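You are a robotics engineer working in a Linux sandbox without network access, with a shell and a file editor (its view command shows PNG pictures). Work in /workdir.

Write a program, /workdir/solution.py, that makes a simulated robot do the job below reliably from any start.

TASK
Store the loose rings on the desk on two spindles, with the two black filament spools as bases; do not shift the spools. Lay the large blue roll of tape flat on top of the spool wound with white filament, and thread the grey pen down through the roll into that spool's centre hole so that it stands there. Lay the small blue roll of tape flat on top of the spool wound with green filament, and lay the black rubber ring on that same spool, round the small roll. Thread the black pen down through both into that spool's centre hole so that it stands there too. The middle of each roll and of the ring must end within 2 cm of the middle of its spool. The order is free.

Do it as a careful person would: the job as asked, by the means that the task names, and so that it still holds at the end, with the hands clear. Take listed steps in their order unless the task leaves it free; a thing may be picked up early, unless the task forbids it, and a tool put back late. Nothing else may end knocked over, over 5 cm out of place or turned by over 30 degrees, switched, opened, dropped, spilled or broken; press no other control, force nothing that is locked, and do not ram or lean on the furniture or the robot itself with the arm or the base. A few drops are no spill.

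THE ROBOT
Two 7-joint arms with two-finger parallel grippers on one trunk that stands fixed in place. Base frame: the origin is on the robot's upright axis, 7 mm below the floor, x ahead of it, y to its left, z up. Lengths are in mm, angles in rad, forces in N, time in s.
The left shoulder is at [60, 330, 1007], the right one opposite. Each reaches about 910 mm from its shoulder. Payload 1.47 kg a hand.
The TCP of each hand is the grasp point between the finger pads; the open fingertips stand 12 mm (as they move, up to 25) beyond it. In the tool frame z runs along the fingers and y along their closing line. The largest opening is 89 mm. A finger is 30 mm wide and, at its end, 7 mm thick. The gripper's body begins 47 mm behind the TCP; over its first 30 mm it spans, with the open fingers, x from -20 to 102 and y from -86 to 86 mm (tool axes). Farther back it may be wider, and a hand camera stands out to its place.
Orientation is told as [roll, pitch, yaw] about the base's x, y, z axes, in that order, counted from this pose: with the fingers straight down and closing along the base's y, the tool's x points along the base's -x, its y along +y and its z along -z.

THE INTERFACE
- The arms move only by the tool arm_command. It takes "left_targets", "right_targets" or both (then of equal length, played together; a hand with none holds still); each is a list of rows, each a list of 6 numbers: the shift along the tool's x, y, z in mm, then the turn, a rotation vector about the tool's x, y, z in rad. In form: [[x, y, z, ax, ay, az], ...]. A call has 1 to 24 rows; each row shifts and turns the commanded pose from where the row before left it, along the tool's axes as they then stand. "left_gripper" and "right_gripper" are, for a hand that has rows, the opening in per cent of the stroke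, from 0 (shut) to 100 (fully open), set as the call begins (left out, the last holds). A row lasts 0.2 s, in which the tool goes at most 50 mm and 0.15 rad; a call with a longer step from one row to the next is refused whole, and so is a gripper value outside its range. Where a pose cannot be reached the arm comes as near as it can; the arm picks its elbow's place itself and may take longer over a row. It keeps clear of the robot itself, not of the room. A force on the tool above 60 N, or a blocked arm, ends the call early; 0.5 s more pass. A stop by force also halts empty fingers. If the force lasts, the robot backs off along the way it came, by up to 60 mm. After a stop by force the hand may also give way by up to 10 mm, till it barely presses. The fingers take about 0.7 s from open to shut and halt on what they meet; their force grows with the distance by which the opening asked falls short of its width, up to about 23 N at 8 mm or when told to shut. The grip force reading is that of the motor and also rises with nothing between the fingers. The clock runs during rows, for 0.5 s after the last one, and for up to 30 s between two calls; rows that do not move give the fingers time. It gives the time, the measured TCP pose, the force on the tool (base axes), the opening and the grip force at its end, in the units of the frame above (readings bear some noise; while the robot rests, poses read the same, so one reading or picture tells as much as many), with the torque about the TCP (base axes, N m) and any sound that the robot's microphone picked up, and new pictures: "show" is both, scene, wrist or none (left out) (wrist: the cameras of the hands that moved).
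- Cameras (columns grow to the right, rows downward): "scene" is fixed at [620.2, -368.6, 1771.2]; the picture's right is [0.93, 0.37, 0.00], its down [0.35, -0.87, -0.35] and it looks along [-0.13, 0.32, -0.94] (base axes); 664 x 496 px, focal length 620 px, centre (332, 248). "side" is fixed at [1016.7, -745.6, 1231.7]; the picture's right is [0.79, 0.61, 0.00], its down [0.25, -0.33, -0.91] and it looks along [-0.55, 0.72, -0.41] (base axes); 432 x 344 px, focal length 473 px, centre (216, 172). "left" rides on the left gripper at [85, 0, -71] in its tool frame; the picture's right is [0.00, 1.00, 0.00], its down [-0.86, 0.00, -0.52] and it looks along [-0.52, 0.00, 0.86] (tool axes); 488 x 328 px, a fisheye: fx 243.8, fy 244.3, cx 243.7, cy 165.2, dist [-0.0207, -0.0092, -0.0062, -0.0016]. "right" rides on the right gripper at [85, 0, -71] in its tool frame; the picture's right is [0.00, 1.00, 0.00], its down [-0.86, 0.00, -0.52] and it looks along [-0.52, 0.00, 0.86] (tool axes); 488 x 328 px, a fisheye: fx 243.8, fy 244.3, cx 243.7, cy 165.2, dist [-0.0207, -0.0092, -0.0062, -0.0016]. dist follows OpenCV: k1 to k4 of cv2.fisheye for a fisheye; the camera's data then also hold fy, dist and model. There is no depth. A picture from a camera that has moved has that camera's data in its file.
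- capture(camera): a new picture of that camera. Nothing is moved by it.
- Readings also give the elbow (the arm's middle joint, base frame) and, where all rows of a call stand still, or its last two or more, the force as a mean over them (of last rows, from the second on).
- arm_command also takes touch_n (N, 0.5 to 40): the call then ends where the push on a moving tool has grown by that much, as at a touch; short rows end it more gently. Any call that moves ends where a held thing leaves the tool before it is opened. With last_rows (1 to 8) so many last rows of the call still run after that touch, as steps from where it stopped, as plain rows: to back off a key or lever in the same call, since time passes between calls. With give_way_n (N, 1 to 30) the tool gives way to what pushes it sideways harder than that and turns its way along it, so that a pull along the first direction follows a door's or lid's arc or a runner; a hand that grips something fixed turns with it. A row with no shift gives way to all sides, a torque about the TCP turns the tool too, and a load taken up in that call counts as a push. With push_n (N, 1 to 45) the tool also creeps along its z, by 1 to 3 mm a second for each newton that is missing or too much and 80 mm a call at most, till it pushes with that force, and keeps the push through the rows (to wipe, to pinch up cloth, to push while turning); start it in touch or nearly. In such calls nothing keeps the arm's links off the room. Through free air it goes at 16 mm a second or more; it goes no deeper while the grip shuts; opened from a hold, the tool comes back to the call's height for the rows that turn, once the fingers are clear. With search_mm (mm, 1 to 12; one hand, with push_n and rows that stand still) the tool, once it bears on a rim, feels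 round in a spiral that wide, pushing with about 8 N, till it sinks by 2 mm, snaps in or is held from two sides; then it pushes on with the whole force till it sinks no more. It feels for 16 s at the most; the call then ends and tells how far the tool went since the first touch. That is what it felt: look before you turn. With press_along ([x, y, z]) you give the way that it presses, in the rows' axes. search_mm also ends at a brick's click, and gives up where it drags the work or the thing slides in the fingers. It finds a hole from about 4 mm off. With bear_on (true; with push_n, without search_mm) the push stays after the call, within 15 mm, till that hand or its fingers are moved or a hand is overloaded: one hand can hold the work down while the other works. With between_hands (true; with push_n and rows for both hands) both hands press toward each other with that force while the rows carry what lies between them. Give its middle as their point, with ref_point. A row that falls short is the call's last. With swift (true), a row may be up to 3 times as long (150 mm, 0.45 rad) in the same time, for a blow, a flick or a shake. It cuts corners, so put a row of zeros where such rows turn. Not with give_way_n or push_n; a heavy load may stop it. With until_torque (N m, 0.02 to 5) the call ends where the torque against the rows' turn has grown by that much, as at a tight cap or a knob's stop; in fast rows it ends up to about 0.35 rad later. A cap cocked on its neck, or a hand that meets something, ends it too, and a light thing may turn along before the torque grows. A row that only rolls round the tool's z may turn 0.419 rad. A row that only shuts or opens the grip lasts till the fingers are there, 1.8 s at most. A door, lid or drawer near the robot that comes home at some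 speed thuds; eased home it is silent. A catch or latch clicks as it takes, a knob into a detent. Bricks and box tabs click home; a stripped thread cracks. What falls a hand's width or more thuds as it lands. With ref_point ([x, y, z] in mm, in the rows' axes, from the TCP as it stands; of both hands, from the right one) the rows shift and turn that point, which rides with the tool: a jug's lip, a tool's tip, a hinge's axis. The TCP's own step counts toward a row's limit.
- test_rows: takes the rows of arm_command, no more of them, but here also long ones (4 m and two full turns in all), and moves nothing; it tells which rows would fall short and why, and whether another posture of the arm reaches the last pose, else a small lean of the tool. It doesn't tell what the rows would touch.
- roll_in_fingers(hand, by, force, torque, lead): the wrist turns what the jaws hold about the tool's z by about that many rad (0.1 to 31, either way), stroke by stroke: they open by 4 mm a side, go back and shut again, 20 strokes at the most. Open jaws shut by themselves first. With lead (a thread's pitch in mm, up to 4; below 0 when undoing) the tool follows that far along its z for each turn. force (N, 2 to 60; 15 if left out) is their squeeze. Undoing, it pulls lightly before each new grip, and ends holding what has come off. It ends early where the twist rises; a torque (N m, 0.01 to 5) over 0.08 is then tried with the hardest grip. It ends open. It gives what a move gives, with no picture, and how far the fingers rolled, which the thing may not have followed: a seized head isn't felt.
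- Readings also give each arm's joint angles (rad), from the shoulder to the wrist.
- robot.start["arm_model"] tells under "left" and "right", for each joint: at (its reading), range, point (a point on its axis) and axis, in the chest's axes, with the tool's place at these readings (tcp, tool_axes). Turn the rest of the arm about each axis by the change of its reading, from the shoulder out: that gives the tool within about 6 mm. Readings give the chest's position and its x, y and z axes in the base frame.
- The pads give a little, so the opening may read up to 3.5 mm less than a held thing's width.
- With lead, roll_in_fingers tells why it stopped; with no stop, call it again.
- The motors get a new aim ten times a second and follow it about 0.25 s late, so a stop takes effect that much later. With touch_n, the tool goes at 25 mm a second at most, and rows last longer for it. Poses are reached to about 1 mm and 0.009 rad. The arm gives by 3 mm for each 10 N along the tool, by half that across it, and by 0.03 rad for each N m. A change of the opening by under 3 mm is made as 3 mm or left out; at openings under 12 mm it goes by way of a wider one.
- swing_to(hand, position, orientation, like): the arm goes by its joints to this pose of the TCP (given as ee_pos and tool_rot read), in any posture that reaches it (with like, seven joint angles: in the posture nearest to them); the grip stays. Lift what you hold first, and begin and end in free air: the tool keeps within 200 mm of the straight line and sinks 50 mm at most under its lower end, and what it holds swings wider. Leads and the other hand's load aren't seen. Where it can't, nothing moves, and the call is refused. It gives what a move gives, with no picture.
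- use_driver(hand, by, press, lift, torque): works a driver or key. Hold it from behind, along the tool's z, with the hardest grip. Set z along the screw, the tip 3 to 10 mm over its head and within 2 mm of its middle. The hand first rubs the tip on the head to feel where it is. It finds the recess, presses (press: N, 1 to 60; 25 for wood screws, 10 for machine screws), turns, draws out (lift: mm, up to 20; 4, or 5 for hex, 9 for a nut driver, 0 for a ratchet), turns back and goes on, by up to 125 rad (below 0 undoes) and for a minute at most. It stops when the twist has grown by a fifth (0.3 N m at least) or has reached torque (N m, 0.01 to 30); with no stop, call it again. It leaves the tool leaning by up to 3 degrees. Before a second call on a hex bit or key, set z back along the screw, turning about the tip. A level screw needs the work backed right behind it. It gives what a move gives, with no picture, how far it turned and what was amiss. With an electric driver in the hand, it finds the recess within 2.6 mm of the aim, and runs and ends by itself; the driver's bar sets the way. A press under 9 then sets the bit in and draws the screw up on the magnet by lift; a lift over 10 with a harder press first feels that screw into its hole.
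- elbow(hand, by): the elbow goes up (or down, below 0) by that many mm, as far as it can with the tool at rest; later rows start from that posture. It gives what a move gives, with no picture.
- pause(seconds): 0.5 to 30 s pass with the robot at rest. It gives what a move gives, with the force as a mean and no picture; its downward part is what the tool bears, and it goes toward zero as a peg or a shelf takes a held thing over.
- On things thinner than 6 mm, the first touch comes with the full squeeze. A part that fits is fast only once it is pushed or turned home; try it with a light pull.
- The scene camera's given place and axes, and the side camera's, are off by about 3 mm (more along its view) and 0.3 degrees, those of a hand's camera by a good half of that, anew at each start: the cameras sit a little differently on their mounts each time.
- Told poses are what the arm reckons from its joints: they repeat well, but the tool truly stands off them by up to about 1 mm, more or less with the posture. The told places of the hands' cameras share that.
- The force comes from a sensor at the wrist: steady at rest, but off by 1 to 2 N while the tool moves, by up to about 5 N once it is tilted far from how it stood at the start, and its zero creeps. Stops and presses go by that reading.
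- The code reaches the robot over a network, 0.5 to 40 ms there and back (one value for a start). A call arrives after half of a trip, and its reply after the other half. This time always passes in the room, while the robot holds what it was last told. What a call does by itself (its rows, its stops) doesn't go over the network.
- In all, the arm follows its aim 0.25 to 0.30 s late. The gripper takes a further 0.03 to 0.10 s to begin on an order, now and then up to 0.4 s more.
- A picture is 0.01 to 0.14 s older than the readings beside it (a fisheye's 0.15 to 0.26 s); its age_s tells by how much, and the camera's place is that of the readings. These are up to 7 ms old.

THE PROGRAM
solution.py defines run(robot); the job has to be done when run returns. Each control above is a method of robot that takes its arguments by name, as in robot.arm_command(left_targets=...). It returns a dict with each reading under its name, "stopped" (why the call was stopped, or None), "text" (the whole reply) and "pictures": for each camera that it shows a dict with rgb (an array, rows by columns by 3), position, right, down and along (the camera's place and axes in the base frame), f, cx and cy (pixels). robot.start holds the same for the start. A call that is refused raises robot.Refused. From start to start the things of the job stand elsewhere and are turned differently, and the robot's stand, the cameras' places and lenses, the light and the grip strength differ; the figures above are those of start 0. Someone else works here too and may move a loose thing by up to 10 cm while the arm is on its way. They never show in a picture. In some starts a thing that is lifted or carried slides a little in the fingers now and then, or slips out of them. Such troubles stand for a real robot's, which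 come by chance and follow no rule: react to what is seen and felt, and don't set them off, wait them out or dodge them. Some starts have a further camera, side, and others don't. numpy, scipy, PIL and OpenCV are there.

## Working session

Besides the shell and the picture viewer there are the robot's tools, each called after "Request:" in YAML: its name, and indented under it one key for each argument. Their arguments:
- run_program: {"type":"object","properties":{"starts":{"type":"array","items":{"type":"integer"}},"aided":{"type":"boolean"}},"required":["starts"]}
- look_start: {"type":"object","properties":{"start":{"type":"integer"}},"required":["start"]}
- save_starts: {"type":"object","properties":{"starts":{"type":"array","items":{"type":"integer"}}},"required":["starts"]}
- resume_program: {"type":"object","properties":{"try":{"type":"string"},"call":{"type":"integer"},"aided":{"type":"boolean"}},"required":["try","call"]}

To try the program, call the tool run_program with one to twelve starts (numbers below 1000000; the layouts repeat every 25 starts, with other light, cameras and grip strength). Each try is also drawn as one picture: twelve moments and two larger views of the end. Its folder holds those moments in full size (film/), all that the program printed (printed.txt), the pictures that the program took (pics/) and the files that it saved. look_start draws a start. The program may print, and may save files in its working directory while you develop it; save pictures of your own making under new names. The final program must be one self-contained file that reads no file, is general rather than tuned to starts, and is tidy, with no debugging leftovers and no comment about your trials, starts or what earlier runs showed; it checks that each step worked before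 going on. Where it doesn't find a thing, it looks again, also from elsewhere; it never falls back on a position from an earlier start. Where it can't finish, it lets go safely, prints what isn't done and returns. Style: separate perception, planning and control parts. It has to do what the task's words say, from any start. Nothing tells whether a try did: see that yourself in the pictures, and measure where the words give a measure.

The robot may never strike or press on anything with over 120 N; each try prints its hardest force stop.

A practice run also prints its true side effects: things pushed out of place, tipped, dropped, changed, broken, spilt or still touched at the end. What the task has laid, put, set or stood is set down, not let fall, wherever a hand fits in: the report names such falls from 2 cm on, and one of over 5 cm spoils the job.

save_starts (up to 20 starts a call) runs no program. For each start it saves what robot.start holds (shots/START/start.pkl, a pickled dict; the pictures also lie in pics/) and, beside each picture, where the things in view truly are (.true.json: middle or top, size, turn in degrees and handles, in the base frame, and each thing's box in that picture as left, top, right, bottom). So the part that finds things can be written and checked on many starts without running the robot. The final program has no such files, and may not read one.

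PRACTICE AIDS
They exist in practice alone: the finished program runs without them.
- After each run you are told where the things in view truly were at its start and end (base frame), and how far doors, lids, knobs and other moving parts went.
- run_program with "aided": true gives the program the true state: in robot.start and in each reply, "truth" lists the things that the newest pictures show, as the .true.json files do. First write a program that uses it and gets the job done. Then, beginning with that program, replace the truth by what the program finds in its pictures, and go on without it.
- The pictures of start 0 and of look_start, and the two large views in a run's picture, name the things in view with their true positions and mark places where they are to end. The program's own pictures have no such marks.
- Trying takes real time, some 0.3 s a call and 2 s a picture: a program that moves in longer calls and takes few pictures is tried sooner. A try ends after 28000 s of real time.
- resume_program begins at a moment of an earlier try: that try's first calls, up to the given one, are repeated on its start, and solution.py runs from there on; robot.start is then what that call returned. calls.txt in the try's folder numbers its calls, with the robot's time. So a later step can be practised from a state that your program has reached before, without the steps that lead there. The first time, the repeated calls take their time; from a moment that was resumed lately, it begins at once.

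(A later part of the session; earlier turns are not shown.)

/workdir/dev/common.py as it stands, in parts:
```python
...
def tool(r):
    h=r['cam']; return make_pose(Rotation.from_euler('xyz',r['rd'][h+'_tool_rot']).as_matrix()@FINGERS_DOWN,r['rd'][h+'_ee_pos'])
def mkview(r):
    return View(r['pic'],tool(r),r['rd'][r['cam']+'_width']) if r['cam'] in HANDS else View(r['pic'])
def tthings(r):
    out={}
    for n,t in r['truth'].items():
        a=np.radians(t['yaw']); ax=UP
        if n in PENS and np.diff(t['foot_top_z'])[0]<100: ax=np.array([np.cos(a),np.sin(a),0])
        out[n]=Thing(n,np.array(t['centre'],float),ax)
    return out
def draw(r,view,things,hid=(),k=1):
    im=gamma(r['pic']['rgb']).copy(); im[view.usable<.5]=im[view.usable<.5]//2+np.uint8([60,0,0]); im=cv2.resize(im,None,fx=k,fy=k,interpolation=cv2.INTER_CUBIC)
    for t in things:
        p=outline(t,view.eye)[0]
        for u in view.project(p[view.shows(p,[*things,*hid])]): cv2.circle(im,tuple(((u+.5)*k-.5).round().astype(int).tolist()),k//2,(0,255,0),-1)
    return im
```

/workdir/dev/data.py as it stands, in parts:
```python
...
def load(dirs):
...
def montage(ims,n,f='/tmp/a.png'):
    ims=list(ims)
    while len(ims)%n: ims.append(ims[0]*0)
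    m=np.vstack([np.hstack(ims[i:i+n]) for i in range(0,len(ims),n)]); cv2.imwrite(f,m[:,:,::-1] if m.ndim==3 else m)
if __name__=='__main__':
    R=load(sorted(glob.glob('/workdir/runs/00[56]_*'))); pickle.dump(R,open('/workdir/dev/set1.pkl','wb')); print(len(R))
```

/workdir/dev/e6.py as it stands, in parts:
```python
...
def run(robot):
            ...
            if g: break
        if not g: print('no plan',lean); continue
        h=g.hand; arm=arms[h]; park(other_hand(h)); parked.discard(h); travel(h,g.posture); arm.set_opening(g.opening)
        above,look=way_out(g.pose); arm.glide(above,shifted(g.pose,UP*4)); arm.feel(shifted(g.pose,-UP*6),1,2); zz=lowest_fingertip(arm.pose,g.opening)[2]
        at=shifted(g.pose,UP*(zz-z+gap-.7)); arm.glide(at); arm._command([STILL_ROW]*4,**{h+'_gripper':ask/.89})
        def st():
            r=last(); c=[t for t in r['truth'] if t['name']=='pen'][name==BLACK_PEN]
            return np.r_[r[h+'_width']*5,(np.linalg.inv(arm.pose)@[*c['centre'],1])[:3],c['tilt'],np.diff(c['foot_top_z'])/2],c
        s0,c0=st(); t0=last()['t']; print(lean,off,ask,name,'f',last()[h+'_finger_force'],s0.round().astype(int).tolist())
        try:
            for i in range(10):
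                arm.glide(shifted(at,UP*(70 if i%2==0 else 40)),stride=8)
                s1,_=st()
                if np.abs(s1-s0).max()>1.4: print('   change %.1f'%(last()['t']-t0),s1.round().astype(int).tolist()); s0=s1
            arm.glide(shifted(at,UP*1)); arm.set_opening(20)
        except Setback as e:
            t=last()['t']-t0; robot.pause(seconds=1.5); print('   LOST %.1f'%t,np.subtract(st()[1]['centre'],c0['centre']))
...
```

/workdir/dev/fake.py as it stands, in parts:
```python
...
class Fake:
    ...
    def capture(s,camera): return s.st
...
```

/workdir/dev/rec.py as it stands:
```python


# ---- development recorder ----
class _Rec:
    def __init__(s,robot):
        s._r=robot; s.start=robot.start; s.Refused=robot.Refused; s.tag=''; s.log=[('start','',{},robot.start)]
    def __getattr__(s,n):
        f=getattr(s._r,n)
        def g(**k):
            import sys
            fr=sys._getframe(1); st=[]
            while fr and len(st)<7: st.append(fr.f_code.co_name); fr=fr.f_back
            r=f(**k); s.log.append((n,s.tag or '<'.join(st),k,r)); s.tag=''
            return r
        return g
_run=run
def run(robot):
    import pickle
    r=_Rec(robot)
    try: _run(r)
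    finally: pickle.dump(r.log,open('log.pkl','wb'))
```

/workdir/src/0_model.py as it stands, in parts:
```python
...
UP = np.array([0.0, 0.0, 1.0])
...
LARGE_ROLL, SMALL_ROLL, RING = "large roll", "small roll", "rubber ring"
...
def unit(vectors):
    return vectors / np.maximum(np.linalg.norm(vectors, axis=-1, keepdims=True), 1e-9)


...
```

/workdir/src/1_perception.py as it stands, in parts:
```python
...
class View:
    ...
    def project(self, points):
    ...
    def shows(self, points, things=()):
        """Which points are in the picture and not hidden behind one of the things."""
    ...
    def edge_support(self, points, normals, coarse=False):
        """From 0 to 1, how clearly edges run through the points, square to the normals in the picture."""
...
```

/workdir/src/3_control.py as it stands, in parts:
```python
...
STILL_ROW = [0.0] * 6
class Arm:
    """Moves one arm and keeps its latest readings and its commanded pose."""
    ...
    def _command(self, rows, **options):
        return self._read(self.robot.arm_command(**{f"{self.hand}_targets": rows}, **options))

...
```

View /tmp/a.png

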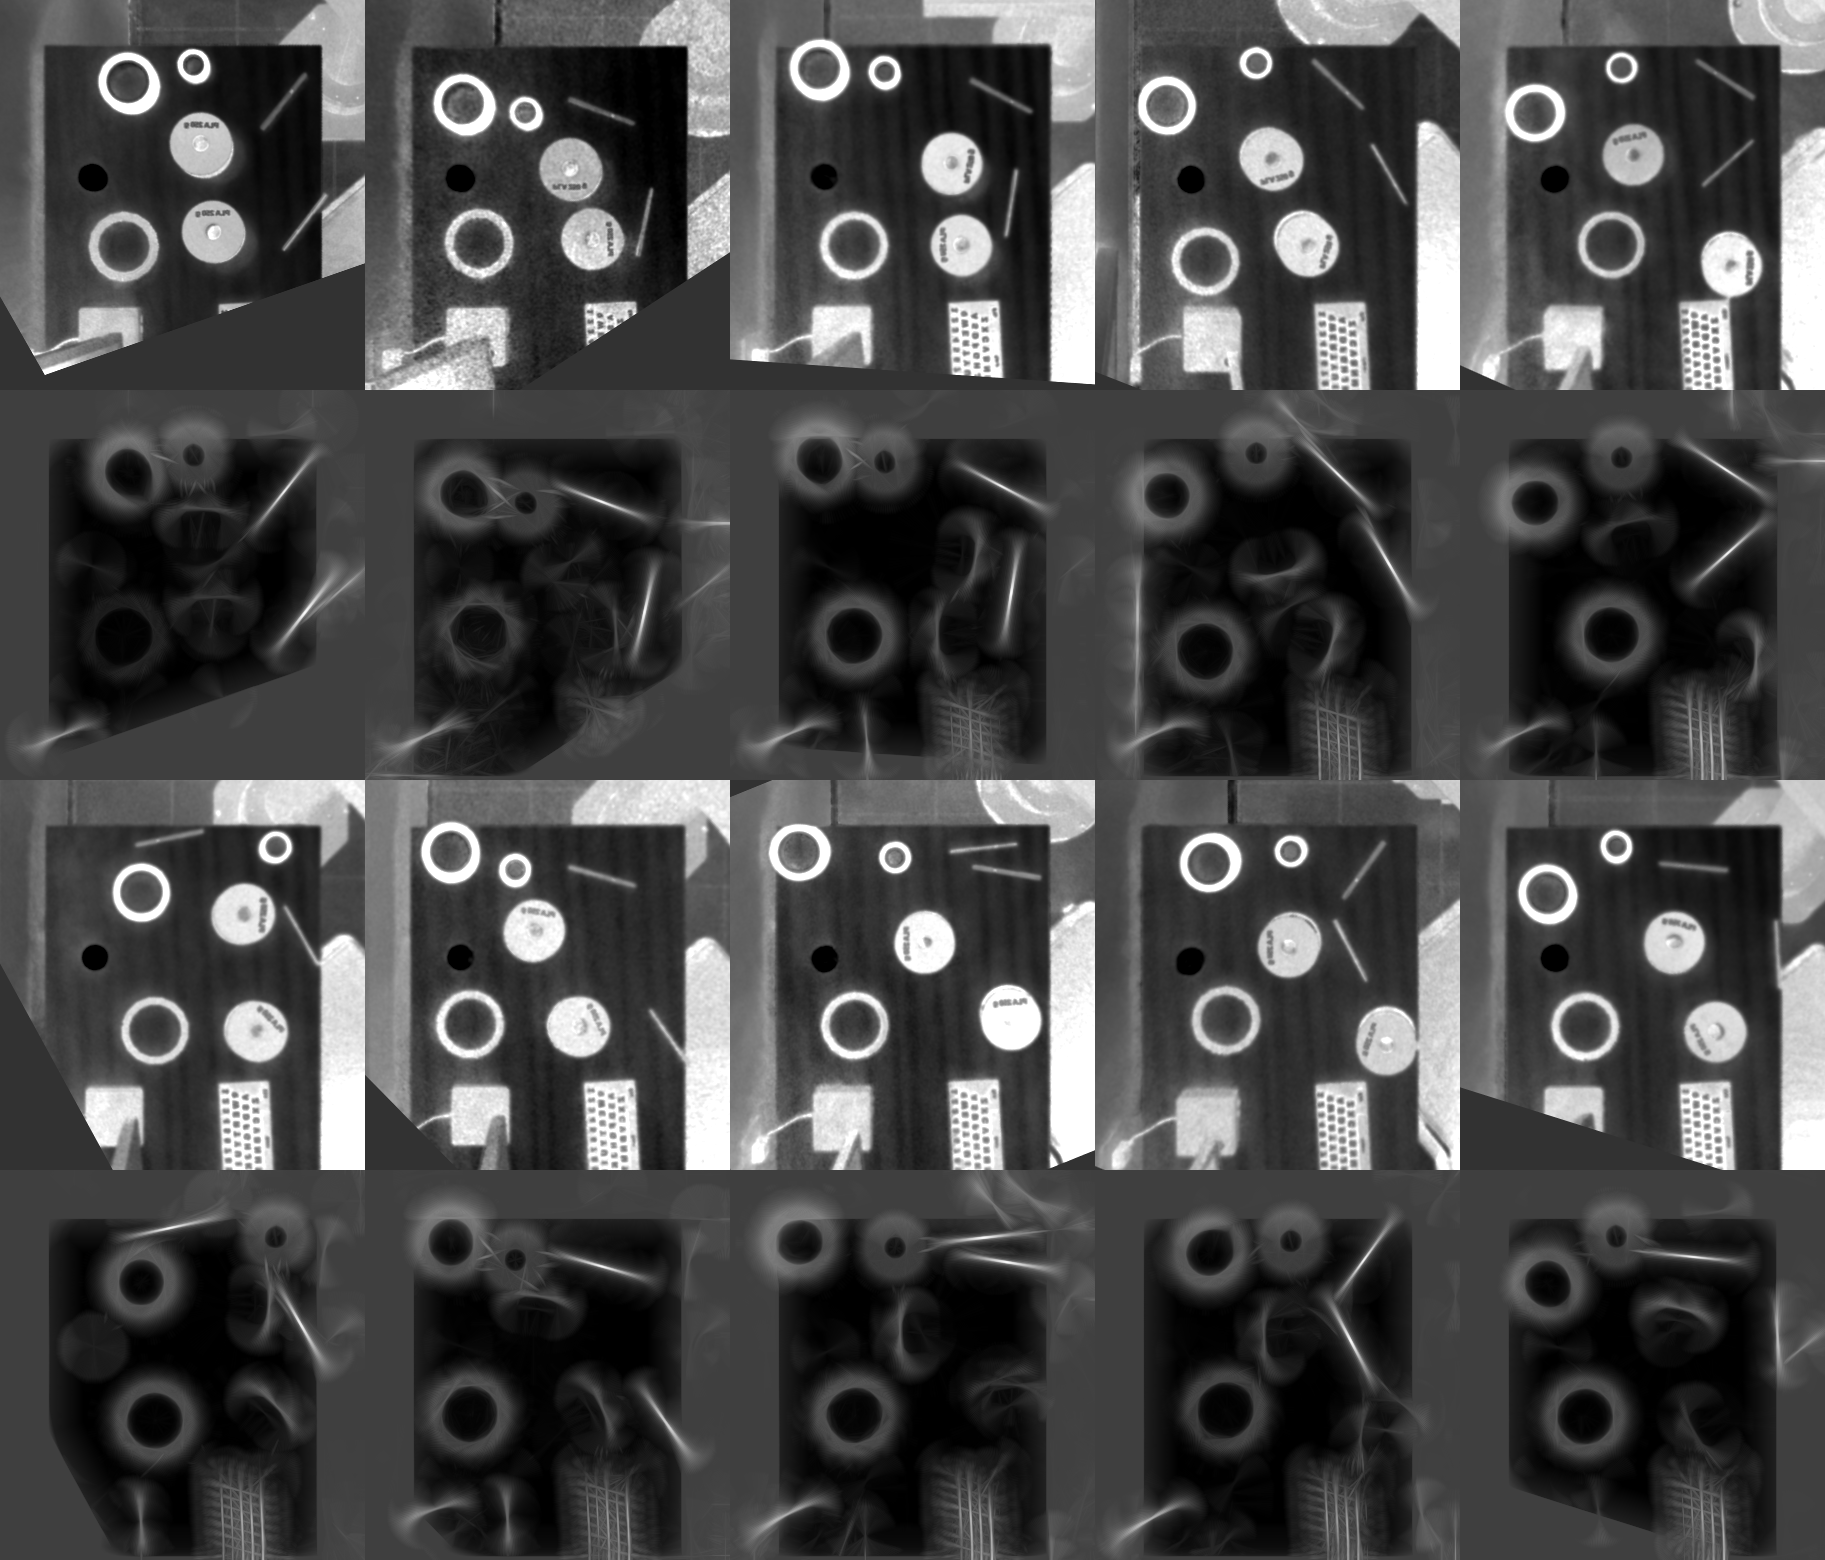

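```bash
cd /workdir && cat > /tmp/t.py <<'E'
exec(open('/workdir/dev/common.py').read())
R=pickle.load(open('/workdir/dev/set1.pkl','rb')); ims=[]
for s,tag in ((3,'gripped:rubber ring'),(3,'hover:rubber ring'),(13,'gripped:rubber ring'),(11,'gripped:rubber ring'),(4,'gripped:small roll'),(4,'placed:grey pen')):
    r=[r for r in R if r['tag']==tag and r['s']==s][0]; T=tthings(r); n=tag.split(':')[1]
    ims.append(draw(r,mkview(r),[T[n]],[x for m,x in T.items() if m!=n]))
montage(ims,3)
E
python3 /tmp/t.py
```

```text
(no output)
```

View /tmp/a.png

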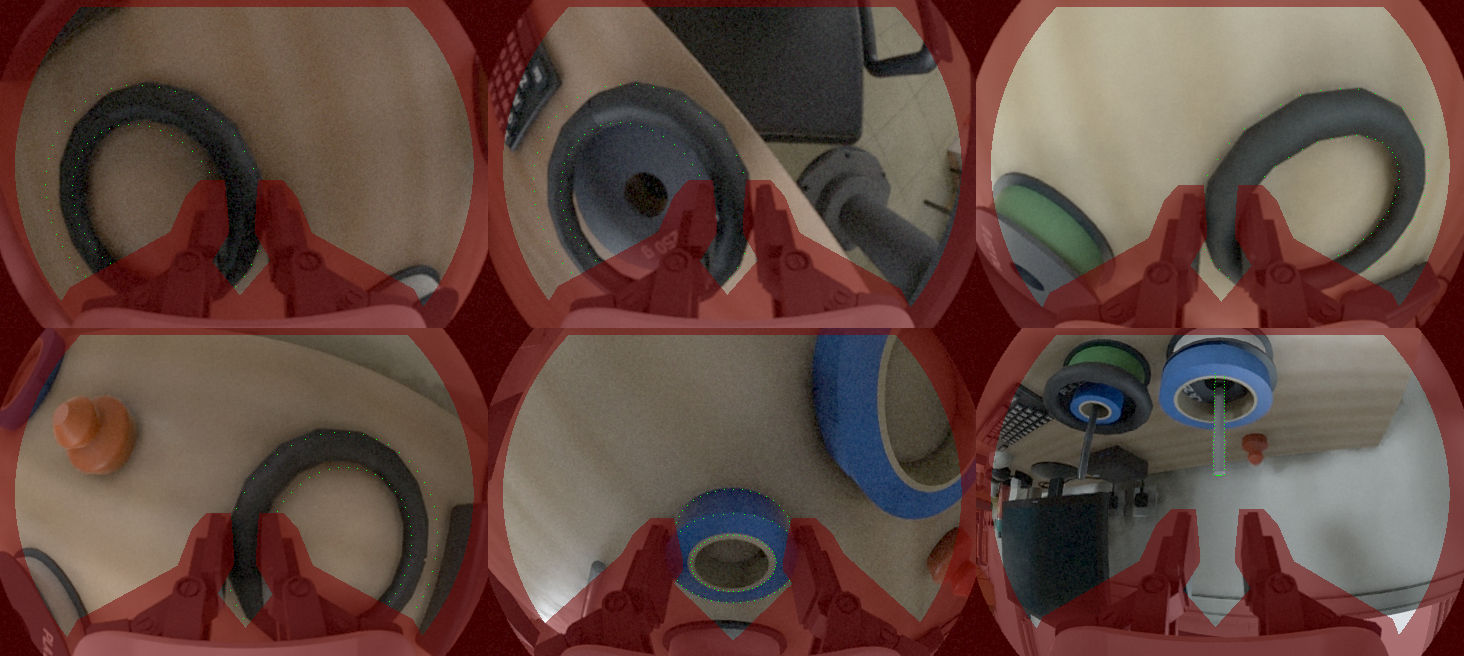

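```bash
cd /workdir && cat > dev/t_oval.py <<'E'
exec(open('/workdir/dev/common.py').read())
from scipy.optimize import differential_evolution as de
def oval(r):
    T=tthings(r); t=T[RING]; v=mkview(r); P=tool(r); y=unit((t.centre-P[:3,3])@P[:3,1]*P[:3,1]*[1,1,0]); x=np.cross(y,UP); x*=np.sign(x@P[:3,0]); a=np.linspace(0,6.283,80)[:,None]
    def sc(p):
        c=t.centre+p[0]*x+p[1]*y+(59.3+p[2])*np.cos(a)*x+(59.3+p[3])*np.sin(a)*y; tg=unit(-(59.3+p[2])*np.sin(a)*x+(59.3+p[3])*np.cos(a)*y); o=unit(np.cross(tg,v.eye-c))*(10+p[4])
        q=np.r_[c+o,c-o]; tg=np.r_[tg,tg]; ok=v.shows(q); n=unit(v.project(q+tg)-v.project(q))@[[0,1],[-1,0]]
        return -v.edge_support(q[ok],n[ok],True).mean()
    o=de(sc,[(-6,6),(-12,8),(-8,12),(-14,8),(-2,2)],seed=0,tol=.003,popsize=12,polish=False)
    return 'c(x,y) %s  dR(x,y) %s tube %.1f score %.2f w %.1f f %.0f'%(o.x[:2].round(1),o.x[2:4].round(1),o.x[4],-o.fun,r['rd'][r['cam']+'_width'],r['rd'][r['cam']+'_finger_force'])
if __name__=='__main__':
  R=pickle.load(open('/workdir/dev/set1.pkl','rb')) if len(sys.argv)<2 else load(sys.argv[1:])
  for r in R:
    if len(sys.argv)>1 or r['tag'] in('gripped:rubber ring','lifted:rubber ring') or (r['tag']=='look:rubber ring' and r['s']<2): print(r['s'],r['tag'][:8],oval(r))
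E
OMP_NUM_THREADS=1 python3 dev/t_oval.py
```

```text
0 look:rub c(x,y) [-0.3 -1.6]  dR(x,y) [-0.   0.1] tube -0.5 score 0.58 w 41.6 f 0
0 gripped: c(x,y) [-1.4 -5.6]  dR(x,y) [-0.4 -4.5] tube -0.4 score 0.60 w 22.1 f 23
0 lifted:r c(x,y) [-2.  -4.9]  dR(x,y) [ 0.3 -3.9] tube -0.5 score 0.64 w 21.6 f 23
4 gripped: c(x,y) [ 2.9 -5.6]  dR(x,y) [-5.4 -7.3] tube 1.3 score 0.55 w 21.1 f 26
4 lifted:r c(x,y) [ 2.3 -5.5]  dR(x,y) [-3.1 -4.6] tube -1.0 score 0.69 w 21.1 f 26
1 look:rub c(x,y) [-0.2  1.4]  dR(x,y) [-0.1 -0.3] tube -0.6 score 0.60 w 42.0 f 0
1 gripped: c(x,y) [-0.2 -0.7]  dR(x,y) [ 0.6 -3. ] tube -0.5 score 0.65 w 22.4 f 28
1 lifted:r c(x,y) [-0.3  0.1]  dR(x,y) [ 0.4 -2.6] tube -0.7 score 0.58 w 22.4 f 28
11 gripped: c(x,y) [ 4.8 -4.9]  dR(x,y) [-2.2 -4. ] tube -0.8 score 0.67 w 19.2 f 28
11 lifted:r c(x,y) [ 4.6 -4.1]  dR(x,y) [-1.5 -4. ] tube -0.9 score 0.62 w 19.2 f 28
12 gripped: c(x,y) [ 6.  -9.4]  dR(x,y) [ -2.2 -10.5] tube 0.4 score 0.65 w 21.1 f 28
12 lifted:r c(x,y) [ 4.3 -6.5]  dR(x,y) [-1.2 -9. ] tube -0.9 score 0.65 w 21.1 f 28
13 gripped: c(x,y) [-1.8 -1.1]  dR(x,y) [ 2.  -2.4] tube -0.4 score 0.75 w 22.1 f 27
13 lifted:r c(x,y) [-0.8 -0.4]  dR(x,y) [ 0.9 -2.2] tube -0.5 score 0.73 w 22.1 f 26
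2 gripped: c(x,y) [ 6.  -7.9]  dR(x,y) [-2.1 -7.3] tube -0.7 score 0.66 w 20.5 f 28
2 lifted:r c(x,y) [ 4.8 -6.9]  dR(x,y) [-1.3 -6.7] tube -0.9 score 0.71 w 20.5 f 28
3 gripped: c(x,y) [ 3.4 -8.1]  dR(x,y) [-2.5 -6.2] tube -0.4 score 0.55 w 21.1 f 24
3 lifted:r c(x,y) [ 3.1 -7.8]  dR(x,y) [-2.5 -5.5] tube -0.8 score 0.65 w 21.1 f 24
5 gripped: c(x,y) [ 3.  -7.7]  dR(x,y) [-1.2 -7.4] tube -0.7 score 0.66 w 21.2 f 28
5 lifted:r c(x,y) [ 1.4 -7.3]  dR(x,y) [-0.7 -6.7] tube -0.9 score 0.71 w 21.2 f 28
7 gripped: c(x,y) [ 4.9 -5.5]  dR(x,y) [-2.1 -5.4] tube -0.5 score 0.71 w 21.3 f 28
7 lifted:r c(x,y) [ 4.  -4.5]  dR(x,y) [-1.  -4.7] tube -0.8 score 0.76 w 21.3 f 28
```

```bash
cd /workdir && python3 - <<'E'
import pickle
L=pickle.load(open('runs/006_start12/log.pkl','rb'))
for i,(n,tag,k,r) in enumerate(L[:24]): print(i,n,tag[:20],[ (a,b) for a,b in k.items() if 'grip' in a or 'cam' in a],end=' | ')
E
cat runs/006_start12/printed.txt | head -3
cat > dev/e8.py <<'E'
def run(robot):
    import json
    P=json.load(open('/workdir/dev/par.json')); h=P['h']; arm=Arm(robot,h)
    for o in P['ask']:
        arm._command([STILL_ROW]*4,**{h+'_gripper':o/.89}); robot.tag=str(o); r=robot.capture(camera=h); print(o,[(t['centre'],t['yaw'],t['size']) for t in r['truth'] if t['name']=='ball stand'])
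E
cat src/0_model.py src/2_planning.py src/3_control.py dev/e8.py dev/rec.py > solution.py
```

```text
0 start  [] | 1 swing_to swing<travel<park<ru [] | 2 swing_to swing<travel<park<ru [] | 3 capture survey [('camera', 'scene')] | 4 swing_to swing<travel<run<run [] | 5 capture spool:white spool [('camera', 'left')] | 6 swing_to swing<travel<run<run [] | 7 capture spool:green spool [('camera', 'left')] | 8 swing_to swing<travel<park<ru [] | 9 swing_to swing<travel<run<run [] | 10 arm_command _command<set_opening [('right_gripper', 47.19101123595506)] | 11 capture look:rubber ring [('camera', 'right')] | 12 arm_command _command<_play<glide [] | 13 arm_command _command<_play<feel< [] | 14 arm_command _command<_play<feel< [] | 15 arm_command _command<_play<glide [] | 16 arm_command _command<set_opening [('right_gripper', 0.0)] | 17 arm_command _command<set_opening [('right_gripper', 0.0)] | 18 capture gripped:rubber ring [('camera', 'right')] | 19 arm_command _command<_play<glide [] | 20 capture lifted:rubber ring [('camera', 'right')] | 21 arm_command _command<_play<glide [] | 22 capture hover:rubber ring [('camera', 'right')] | 23 arm_command _command<_play<feel< [] | rubber ring right cost 2.00 lean -20 open 42 plan 0.3s
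 touch True 1.7
 w 21.1 21.1 held err [-0.7 -1.3  0.6]
```

```bash
cd /workdir && echo '{"h":"right","ask":[24,30,22,30,21,30,20,30,19,30,17,0,30]}' > dev/par.json
```

```text
(no output)
```

Request:
resume_program:
  try: "runs/006_start12"
  call: 15
  aided: true

```text
start 12: the program ran to its end; ended at 43 s after 26 calls; force stops 0; side effects: none; picture: runs/015_start12/film.png
truly, at the start (base frame, mm): masking tape middle [737.0, 252.0, 750.0], turned 12.0 degrees; filament spool middle [654.0, 59.0, 757.0], turned 34.0 degrees; pen middle [419.0, 39.0, 742.0], turned -103.0 degrees; insulating tape middle [552.0, 199.0, 747.0], turned 82.0 degrees; filament spool middle [665.0, -230.0, 757.0], turned 138.0 degrees; ball stand middle [813.0, -42.0, 747.0], turned 34.0 degrees; pen middle [531.0, -86.0, 742.0], turned 2.0 degrees; keyboard esc key middle [744.0, -296.0, 752.0], slid to -0.0 (shut 0.0, open 3.0)
truly, at the end (base frame, mm): masking tape middle [737.0, 252.0, 750.0], turned 12.0 degrees; filament spool middle [654.0, 59.0, 757.0], turned 34.0 degrees; pen middle [419.0, 39.0, 742.0], turned -103.0 degrees; insulating tape middle [552.0, 199.0, 747.0], turned 82.0 degrees; filament spool middle [665.0, -230.0, 757.0], turned 138.0 degrees; ball stand middle [815.0, -44.0, 747.0], turned 33.0 degrees; pen middle [531.0, -86.0, 742.0], turned 2.0 degrees; keyboard one key middle [798.0, -237.0, 752.0], slid to -0.0 (shut 0.0, open 3.0); keyboard two key middle [810.0, -252.0, 752.0], slid to -0.0 (shut 0.0, open 3.0); keyboard letter q key middle [788.0, -256.0, 752.0], slid to -0.0 (shut 0.0, open 3.0); keyboard three key middle [823.0, -267.0, 752.0], slid to -0.0 (shut 0.0, open 3.0); keyboard letter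 w key middle [801.0, -271.0, 752.0], slid to -0.0 (shut 0.0, open 3.0); keyboard letter a key middle [777.0, -273.0, 752.0], slid to -0.0 (shut 0.0, open 3.0); keyboard four key middle [836.0, -281.0, 752.0], slid to -0.0 (shut 0.0, open 3.0); keyboard letter e key middle [813.0, -285.0, 752.0], slid to -0.0 (shut 0.0, open 3.0); keyboard letter s key middle [790.0, -288.0, 752.0], slid to -0.0 (shut 0.0, open 3.0)
truly, parts that move: keyboard esc key slides from 0 (shut) to 3 (open) mm: -0 at the start, -0 to -0 on the way, -0 at the end; keyboard one key slides from 0 (shut) to 3 (open) mm: -0 at the start, -0 to -0 on the way, -0 at the end; keyboard letter q key slides from 0 (shut) to 3 (open) mm: -0 at the start, -0 to -0 on the way, -0 at the end; keyboard letter a key slides from 0 (shut) to 3 (open) mm: -0 at the start, -0 to -0 on the way, -0 at the end; keyboard two key slides from 0 (shut) to 3 (open) mm: -0 at the start, -0 to -0 on the way, -0 at the end; keyboard letter w key slides from 0 (shut) to 3 (open) mm: -0 at the start, -0 to -0 on the way, -0 at the end; keyboard letter z key slides from 0 (shut) to 3 (open) mm: -0 at the start, -0 to -0 on the way, -0 at the end; keyboard letter s key slides from 0 (shut) to 3 (open) mm: -0 at the start, -0 to -0 on the way, -0 at the end
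24 [([813.0, -43.0, 747.0], 34.0, [147.0, 147.0, 28.0])]
30 [([813.0, -43.0, 747.0], 34.0, [147.0, 147.0, 28.0])]
22 [([815.0, -44.0, 748.0], 33.0, [147.0, 147.0, 28.0])]
30 [([815.0, -44.0, 747.0], 33.0, [147.0, 147.0, 28.0])]
21 [([815.0, -44.0, 748.0], 33.0, [147.0, 147.0, 28.0])]
30 [([815.0, -44.0, 747.0], 33.0, [147.0, 147.0, 28.0])]
20 [([815.0, -44.0, 748.0], 33.0, [147.0, 147.0, 28.0])]
30 [([815.0, -44.0, 747.0], 33.0, [147.0, 147.0, 28.0])]
19 [([815.0, -44.0, 748.0], 33.0, [147.0, 147.0, 28.0])]
30 [([815.0, -44.0, 747.0], 33.0, [147.0, 147.0, 28.0])]
17 [([815.0, -44.0, 748.0], 33.0, [147.0, 147.0, 28.0])]
0 [([815.0, -44.0, 748.0], 33.0, [147.0, 147.0, 28.0])]
30 [([815.0, -44.0, 747.0], 33.0, [147.0, 147.0, 28.0])]
```

```bash
cd /workdir && OMP_NUM_THREADS=1 python3 dev/t_oval.py runs/015_start12; cat > /tmp/t.py <<'E'
exec(open('/workdir/dev/common.py').read())
R=load(['runs/015_start12'])
montage([draw(r,mkview(r),[tthings(r)[RING]]) for r in [R[i] for i in (0,6,11)]],3)
E
python3 /tmp/t.py
```

```text
12 24 c(x,y) [ 5.2 -1.6]  dR(x,y) [-1.3 -4.1] tube 0.8 score 0.65 w 24.4 f 0
12 30 c(x,y) [ 5.9 -1.7]  dR(x,y) [-2.1 -4.8] tube 1.1 score 0.65 w 30.4 f 0
12 22 c(x,y) [ 6.  -4.1]  dR(x,y) [-1.9 -6. ] tube 0.7 score 0.65 w 22.4 f 1
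12 30 c(x,y) [ 5.2 -1.9]  dR(x,y) [-1.7 -4.6] tube 0.8 score 0.66 w 29.7 f 0
12 21 c(x,y) [ 6.  -5.7]  dR(x,y) [-1.8 -7.3] tube 0.5 score 0.66 w 22.0 f 5
12 30 c(x,y) [ 5.5 -1.8]  dR(x,y) [-2.  -4.3] tube 0.8 score 0.65 w 29.7 f 0
12 20 c(x,y) [ 5.9 -5.9]  dR(x,y) [-1.9 -7.5] tube 0.3 score 0.65 w 22.0 f 6
12 30 c(x,y) [ 5.4 -2. ]  dR(x,y) [-1.9 -4.4] tube 0.8 score 0.66 w 29.7 f 0
12 19 c(x,y) [ 6.  -7.1]  dR(x,y) [-1.8 -9.1] tube 0.6 score 0.66 w 22.0 f 9
12 30 c(x,y) [ 5.3 -1.5]  dR(x,y) [-1.9 -4. ] tube 0.8 score 0.66 w 30.4 f 0
12 17 c(x,y) [ 6.  -8.2]  dR(x,y) [ -1.9 -10. ] tube 0.5 score 0.65 w 21.6 f 14
12 0 c(x,y) [ 6. -9.]  dR(x,y) [ -1.8 -11.1] tube 0.4 score 0.65 w 21.1 f 26
12 30 c(x,y) [ 5.5 -1.6]  dR(x,y) [-1.7 -4.2] tube 0.9 score 0.65 w 29.9 f 0
```

View /tmp/a.png

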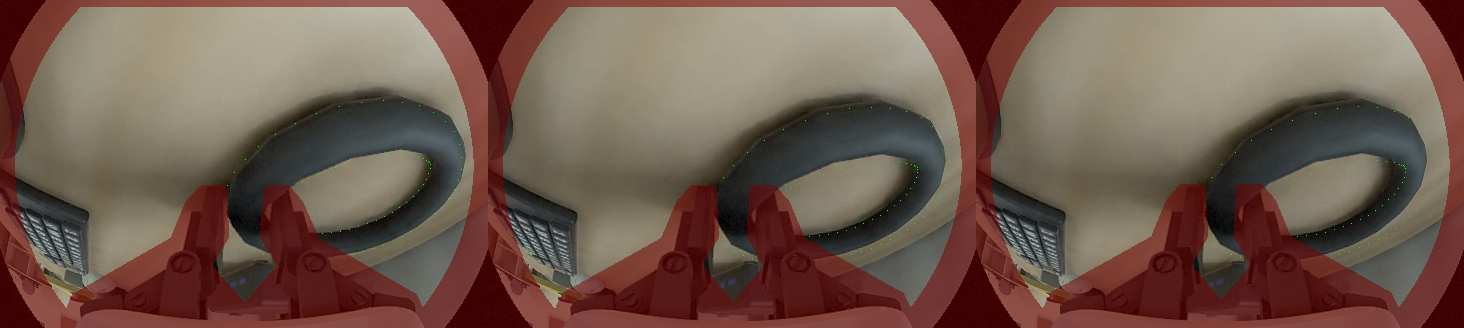

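```bash
cd /workdir && ls src dev runs && cat src/0_model.py
```

```text
dev:
base.py
common.py
data.py
desk.pkl
e1.py
e2.py
e3.py
e4.py
e5.py
e6.py
e7.py
e8.py
fake.py
kin0.py
par.json
penlog.py
rec.py
room0.py
set1.pkl
stubjob.py
t_desk.py
t_oval.py
t_scene.py
t_wrist.py

runs:
002_start0
003_start0
004_start0
005_start0
005_start4
006_start1
006_start11
006_start12
006_start13
006_start2
006_start3
006_start5
006_start7
007_start3
008_start13
009_start13
010_start0
010_start1
010_start13
010_start4
011_start13
012_start13
013_start13
014_start13
015_start12

src:
0_model.py
1_perception.py
2_planning.py
3_control.py
"""Stores two rolls of tape and a rubber ring on two filament spools, with a pen as each spindle.

The parts, in order: the model of the workplace, perception, planning, control and the job.
Lengths are in mm and angles in rad; a pose is a 4 x 4 matrix in the base frame.
"""
from dataclasses import dataclass, field, replace
from functools import lru_cache
from itertools import product

import cv2
import numpy as np
from scipy import ndimage
from scipy.spatial.distance import cdist
from scipy.spatial.transform import Rotation

# ======================================================================================
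# Model of the workplace
# ======================================================================================

HANDS = ("left", "right")
UP = np.array([0.0, 0.0, 1.0])
FINGERS_DOWN = np.diag([-1.0, 1.0, -1.0])
FULL_OPENING = 89.0
FINGER_WIDTH = 30.0
CAMERA_PLACE = np.array([85.0, 0.0, -71.0])


@dataclass(frozen=True)
class Shape:
    """A round body: the radii of its bore and its outside, its length, its edges' radius."""
    inner: float
    outer: float
    length: float
    rounding: float = 0.0


WHITE_SPOOL, GREEN_SPOOL = "white spool", "green spool"
LARGE_ROLL, SMALL_ROLL, RING = "large roll", "small roll", "rubber ring"
GREY_PEN, BLACK_PEN, TOY = "grey pen", "black pen", "red toy"
SPOOLS = (WHITE_SPOOL, GREEN_SPOOL)
ROLLS = (LARGE_ROLL, SMALL_ROLL)
PENS = (GREY_PEN, BLACK_PEN)
SPOOL_SHAPE = Shape(15.0, 60.0, 40.0)
PEN_SHAPE = Shape(0.0, 4.6, 140.0)
SHAPES = {
    WHITE_SPOOL: SPOOL_SHAPE, GREEN_SPOOL: SPOOL_SHAPE, GREY_PEN: PEN_SHAPE, BLACK_PEN: PEN_SHAPE,
    LARGE_ROLL: Shape(38.0, 56.0, 25.0), SMALL_ROLL: Shape(17.0, 31.0, 19.0),
    RING: Shape(49.5, 69.5, 20.0, 10.0), TOY: Shape(0.0, 30.0, 54.0),
}
# What goes on which spool, in working order: the pens come last, as they stand in the way.
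BASE_OF = {SMALL_ROLL: GREEN_SPOOL, RING: GREEN_SPOOL, LARGE_ROLL: WHITE_SPOOL,
           BLACK_PEN: GREEN_SPOOL, GREY_PEN: WHITE_SPOOL}

USUAL_DESK_HEIGHT = 740.0
DESK_DEPTH = 550.0
WORK_AREA_LENGTH = 500.0
# Keep-out boxes round the fittings, in the frame of the desk as it is found in the pictures:
# along the desk from its free end, forward from its back edge, up from its top.
KEEP_OUT = {
    "wall": ((-3000, -3000, -800), (3000, -12, 2000)),
    "clothes": ((-3000, -100, 150), (-240, 45, 2000)),
    "keyboard": ((508, 335, 0), (850, 475, 20)),
    "computer": ((512, 70, 0), (670, 210, 55)),
    "monitor": ((580, 110, 50), (1300, 230, 520)),
    "chair back": ((520, 780, -800), (1400, 1500, 400)),
}


class Setback(Exception):
    """A step did not work out; the job looks again and may try anew."""


def unit(vectors):
    return vectors / np.maximum(np.linalg.norm(vectors, axis=-1, keepdims=True), 1e-9)


def turn(axis, angle):
    """The rotation matrix about a unit axis; several angles give several matrices."""
    x, y, z = axis
    cross = np.array([[0.0, -z, y], [z, 0.0, -x], [-y, x, 0.0]])
    angle = np.asarray(angle, float)[..., None, None]
    return np.eye(3) + np.sin(angle) * cross + (1 - np.cos(angle)) * (cross @ cross)


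def angle_between(a, b):
    return float(np.arccos(np.clip(a @ b, -1.0, 1.0)))


def across(axis):
    """Two unit vectors that are square to the axis and to each other."""
    first = unit(np.cross(axis, [0.0, 1.0, 0.0] if abs(axis[2]) > 0.7 else UP))
    return first, np.cross(axis, first)


def spokes(axis, count):
    """Unit vectors spread evenly round an axis."""
    first, second = across(axis)
    angles = np.arange(count)[:, None] * 2 * np.pi / count
    return np.cos(angles) * first + np.sin(angles) * second


def make_pose(rotation, position):
    pose = np.zeros(np.shape(rotation)[:-2] + (4, 4))
    pose[..., :3, :3], pose[..., :3, 3], pose[..., 3, 3] = rotation, position, 1.0
    return pose


def shifted(pose, shift):
    return make_pose(pose[..., :3, :3], pose[..., :3, 3] + shift)


def apply(pose, points):
    """Carries points (N x 3) out of a pose's frame; several poses give several sets."""
    return points @ np.swapaxes(pose[..., :3, :3], -1, -2) + pose[..., None, :3, 3]


def pose_step(start, end):
    """The shift and the rotation vector that lead from one pose to another, in the first's axes."""
    step = np.linalg.inv(start) @ end
    return step[:3, 3], Rotation.from_matrix(step[:3, :3]).as_rotvec()


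def straight_line(start, end, stride, twist, eased=False):
    """Poses from start (left out) to end, at most stride mm and twist rad apart."""
    shift, spin = pose_step(start, end)
    steps = max(np.linalg.norm(shift) / stride, np.linalg.norm(spin) / twist)
    count = max(1, int(np.ceil(steps * (1.5 if eased else 1.0))))
    share = np.arange(1, count + 1)[:, None] / count
    if eased:
        share = share ** 2 * (3 - 2 * share)
    return start @ make_pose(Rotation.from_rotvec(share * spin).as_matrix(), share * shift)


@dataclass(frozen=True, eq=False)
class Thing:
    """A thing at a place. A held or standing pen's axis points from its foot to its head."""
    name: str
    centre: np.ndarray
    axis: np.ndarray

    @property
    def shape(self):
        return SHAPES[self.name]

    @property
    def top(self):
        return self.centre + self.axis * self.shape.length / 2

    @property
    def foot(self):
        return self.centre - self.axis * self.shape.length / 2

    @property
    def tilt(self):
        return float(np.arccos(min(1.0, abs(self.axis[2]))))

    def moved(self, pose):
        return Thing(self.name, pose[:3, :3] @ self.centre + pose[:3, 3], pose[:3, :3] @ self.axis)

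    def distance(self, points):
        """The distance of points from the surface, below zero inside."""
        shape, offset = self.shape, points - self.centre
        height = offset @ self.axis
        radius = np.sqrt(np.maximum(np.einsum("...i,...i", offset, offset) - height ** 2, 0.0))
        sideways = radius - shape.outer
        if shape.inner:
            sideways = np.maximum(sideways, shape.inner - radius)
        a, b = sideways + shape.rounding, np.abs(height) - shape.length / 2 + shape.rounding
        outside = np.hypot(np.maximum(a, 0.0), np.maximum(b, 0.0))
        return outside + np.minimum(np.maximum(a, b), 0.0) - shape.rounding

    def balls(self):
        """Centres and radii of balls that fill the thing."""
        shape = self.shape
        if not shape.inner:
            return np.linspace(self.foot, self.top, 15), np.full(15, shape.outer)
        centres = self.centre + spokes(self.axis, 24) * (shape.inner + shape.outer) / 2
        return centres, np.full(24, shape.length / 2)


@dataclass
class Desk:
    """The desk top: the back corner of its free end, and its axes (rows: along, forward, up)."""
    corner: np.ndarray
    axes: np.ndarray

    @property
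    def height(self):
        return self.corner[2]

    def from_base(self, points):
        return (points - self.corner) @ self.axes.T

    def to_base(self, points):
        return np.asarray(points, float) @ self.axes + self.corner

    def inset(self, points):
        """How far inside the top's edges points lie."""
        along, forward, _ = np.moveaxis(self.from_base(points), -1, 0)
        return np.minimum(along, np.minimum(forward, DESK_DEPTH - forward))


@dataclass
class World:
    """What is known of the workplace at the moment."""
    desk: Desk
    things: dict = field(default_factory=dict)

    def note(self, thing):
        self.things[thing.name] = thing

    def others(self, *names):
        return [thing for name, thing in self.things.items() if name not in names]

    def set_desk_height(self, height):
        rise = UP * (height - self.desk.height)
        self.desk.corner = self.desk.corner + rise
        for thing in self.others():
            self.note(replace(thing, centre=thing.centre + rise))

    def goal(self, name):
        """The thing as it is to end."""
        spool = self.things[BASE_OF[name]]
        rest = spool.foot if name in PENS else spool.top
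        return Thing(name, rest + UP * SHAPES[name].length / 2, UP)



def fingertip_reach(opening):
    """How far the fingertips stand beyond the TCP: they swing on links of 55 mm."""
    return float(np.sqrt(55.0 ** 2 - (opening / 2 - 9.0) ** 2) - 30.0)


@lru_cache(maxsize=None)
def hand_balls(opening):
    """The hand's outline in the tool frame: centres, radii, and which belong to the fingers."""
    half, tip = opening / 2, fingertip_reach(opening)
    profile = ((0, 0), (7, 0), (7, 6), (12, 12), (12, 22), (13, 33), (16, 45))
    fingers = [(x, side * (half + out), tip - back, 0.0)
               for side, x, (out, back) in product((-1, 1), np.linspace(-15, 15, 5), profile)]
    knuckles = ((half + 20, tip - 55), (half + 28, tip - 62), (48 + 0.34 * opening, -34 - 0.32 * opening))
    rest = [(x, side * y, z, 8.0) for side, x, (y, z) in product((-1, 1), (-6, 6), knuckles)]
    for z, depth in zip(np.linspace(-57, -141, 7), np.linspace(19, 29, 7)):
        rest += [(x, y, z, 11.0) for x, y in product((-depth, depth), np.linspace(-42, 42, 7))]
        rest += [(0.0, y, z, 12.0) for y in (-42, 0, 42)]
    rest += [(-54, y, z, 7.0) for y, z in product((-12, 0, 12), np.linspace(-80, -116, 4))]
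    rest += [(92, 0, -81, 21.0), (70, 0, -95, 10.0), (52, 0, -107, 10.0)]
    rest += [(0, 0, z, 52.0) for z in (-165, -205, -245)]
    balls = np.array(fingers + rest, float)
    return balls[:, :3], balls[:, 3], np.arange(len(balls)) < len(fingers)


def lowest_fingertip(pose, opening):
    centres, _, is_finger = hand_balls(opening)
    tips = apply(pose, centres[is_finger])
    return tips[tips[:, 2].argmin()]
```

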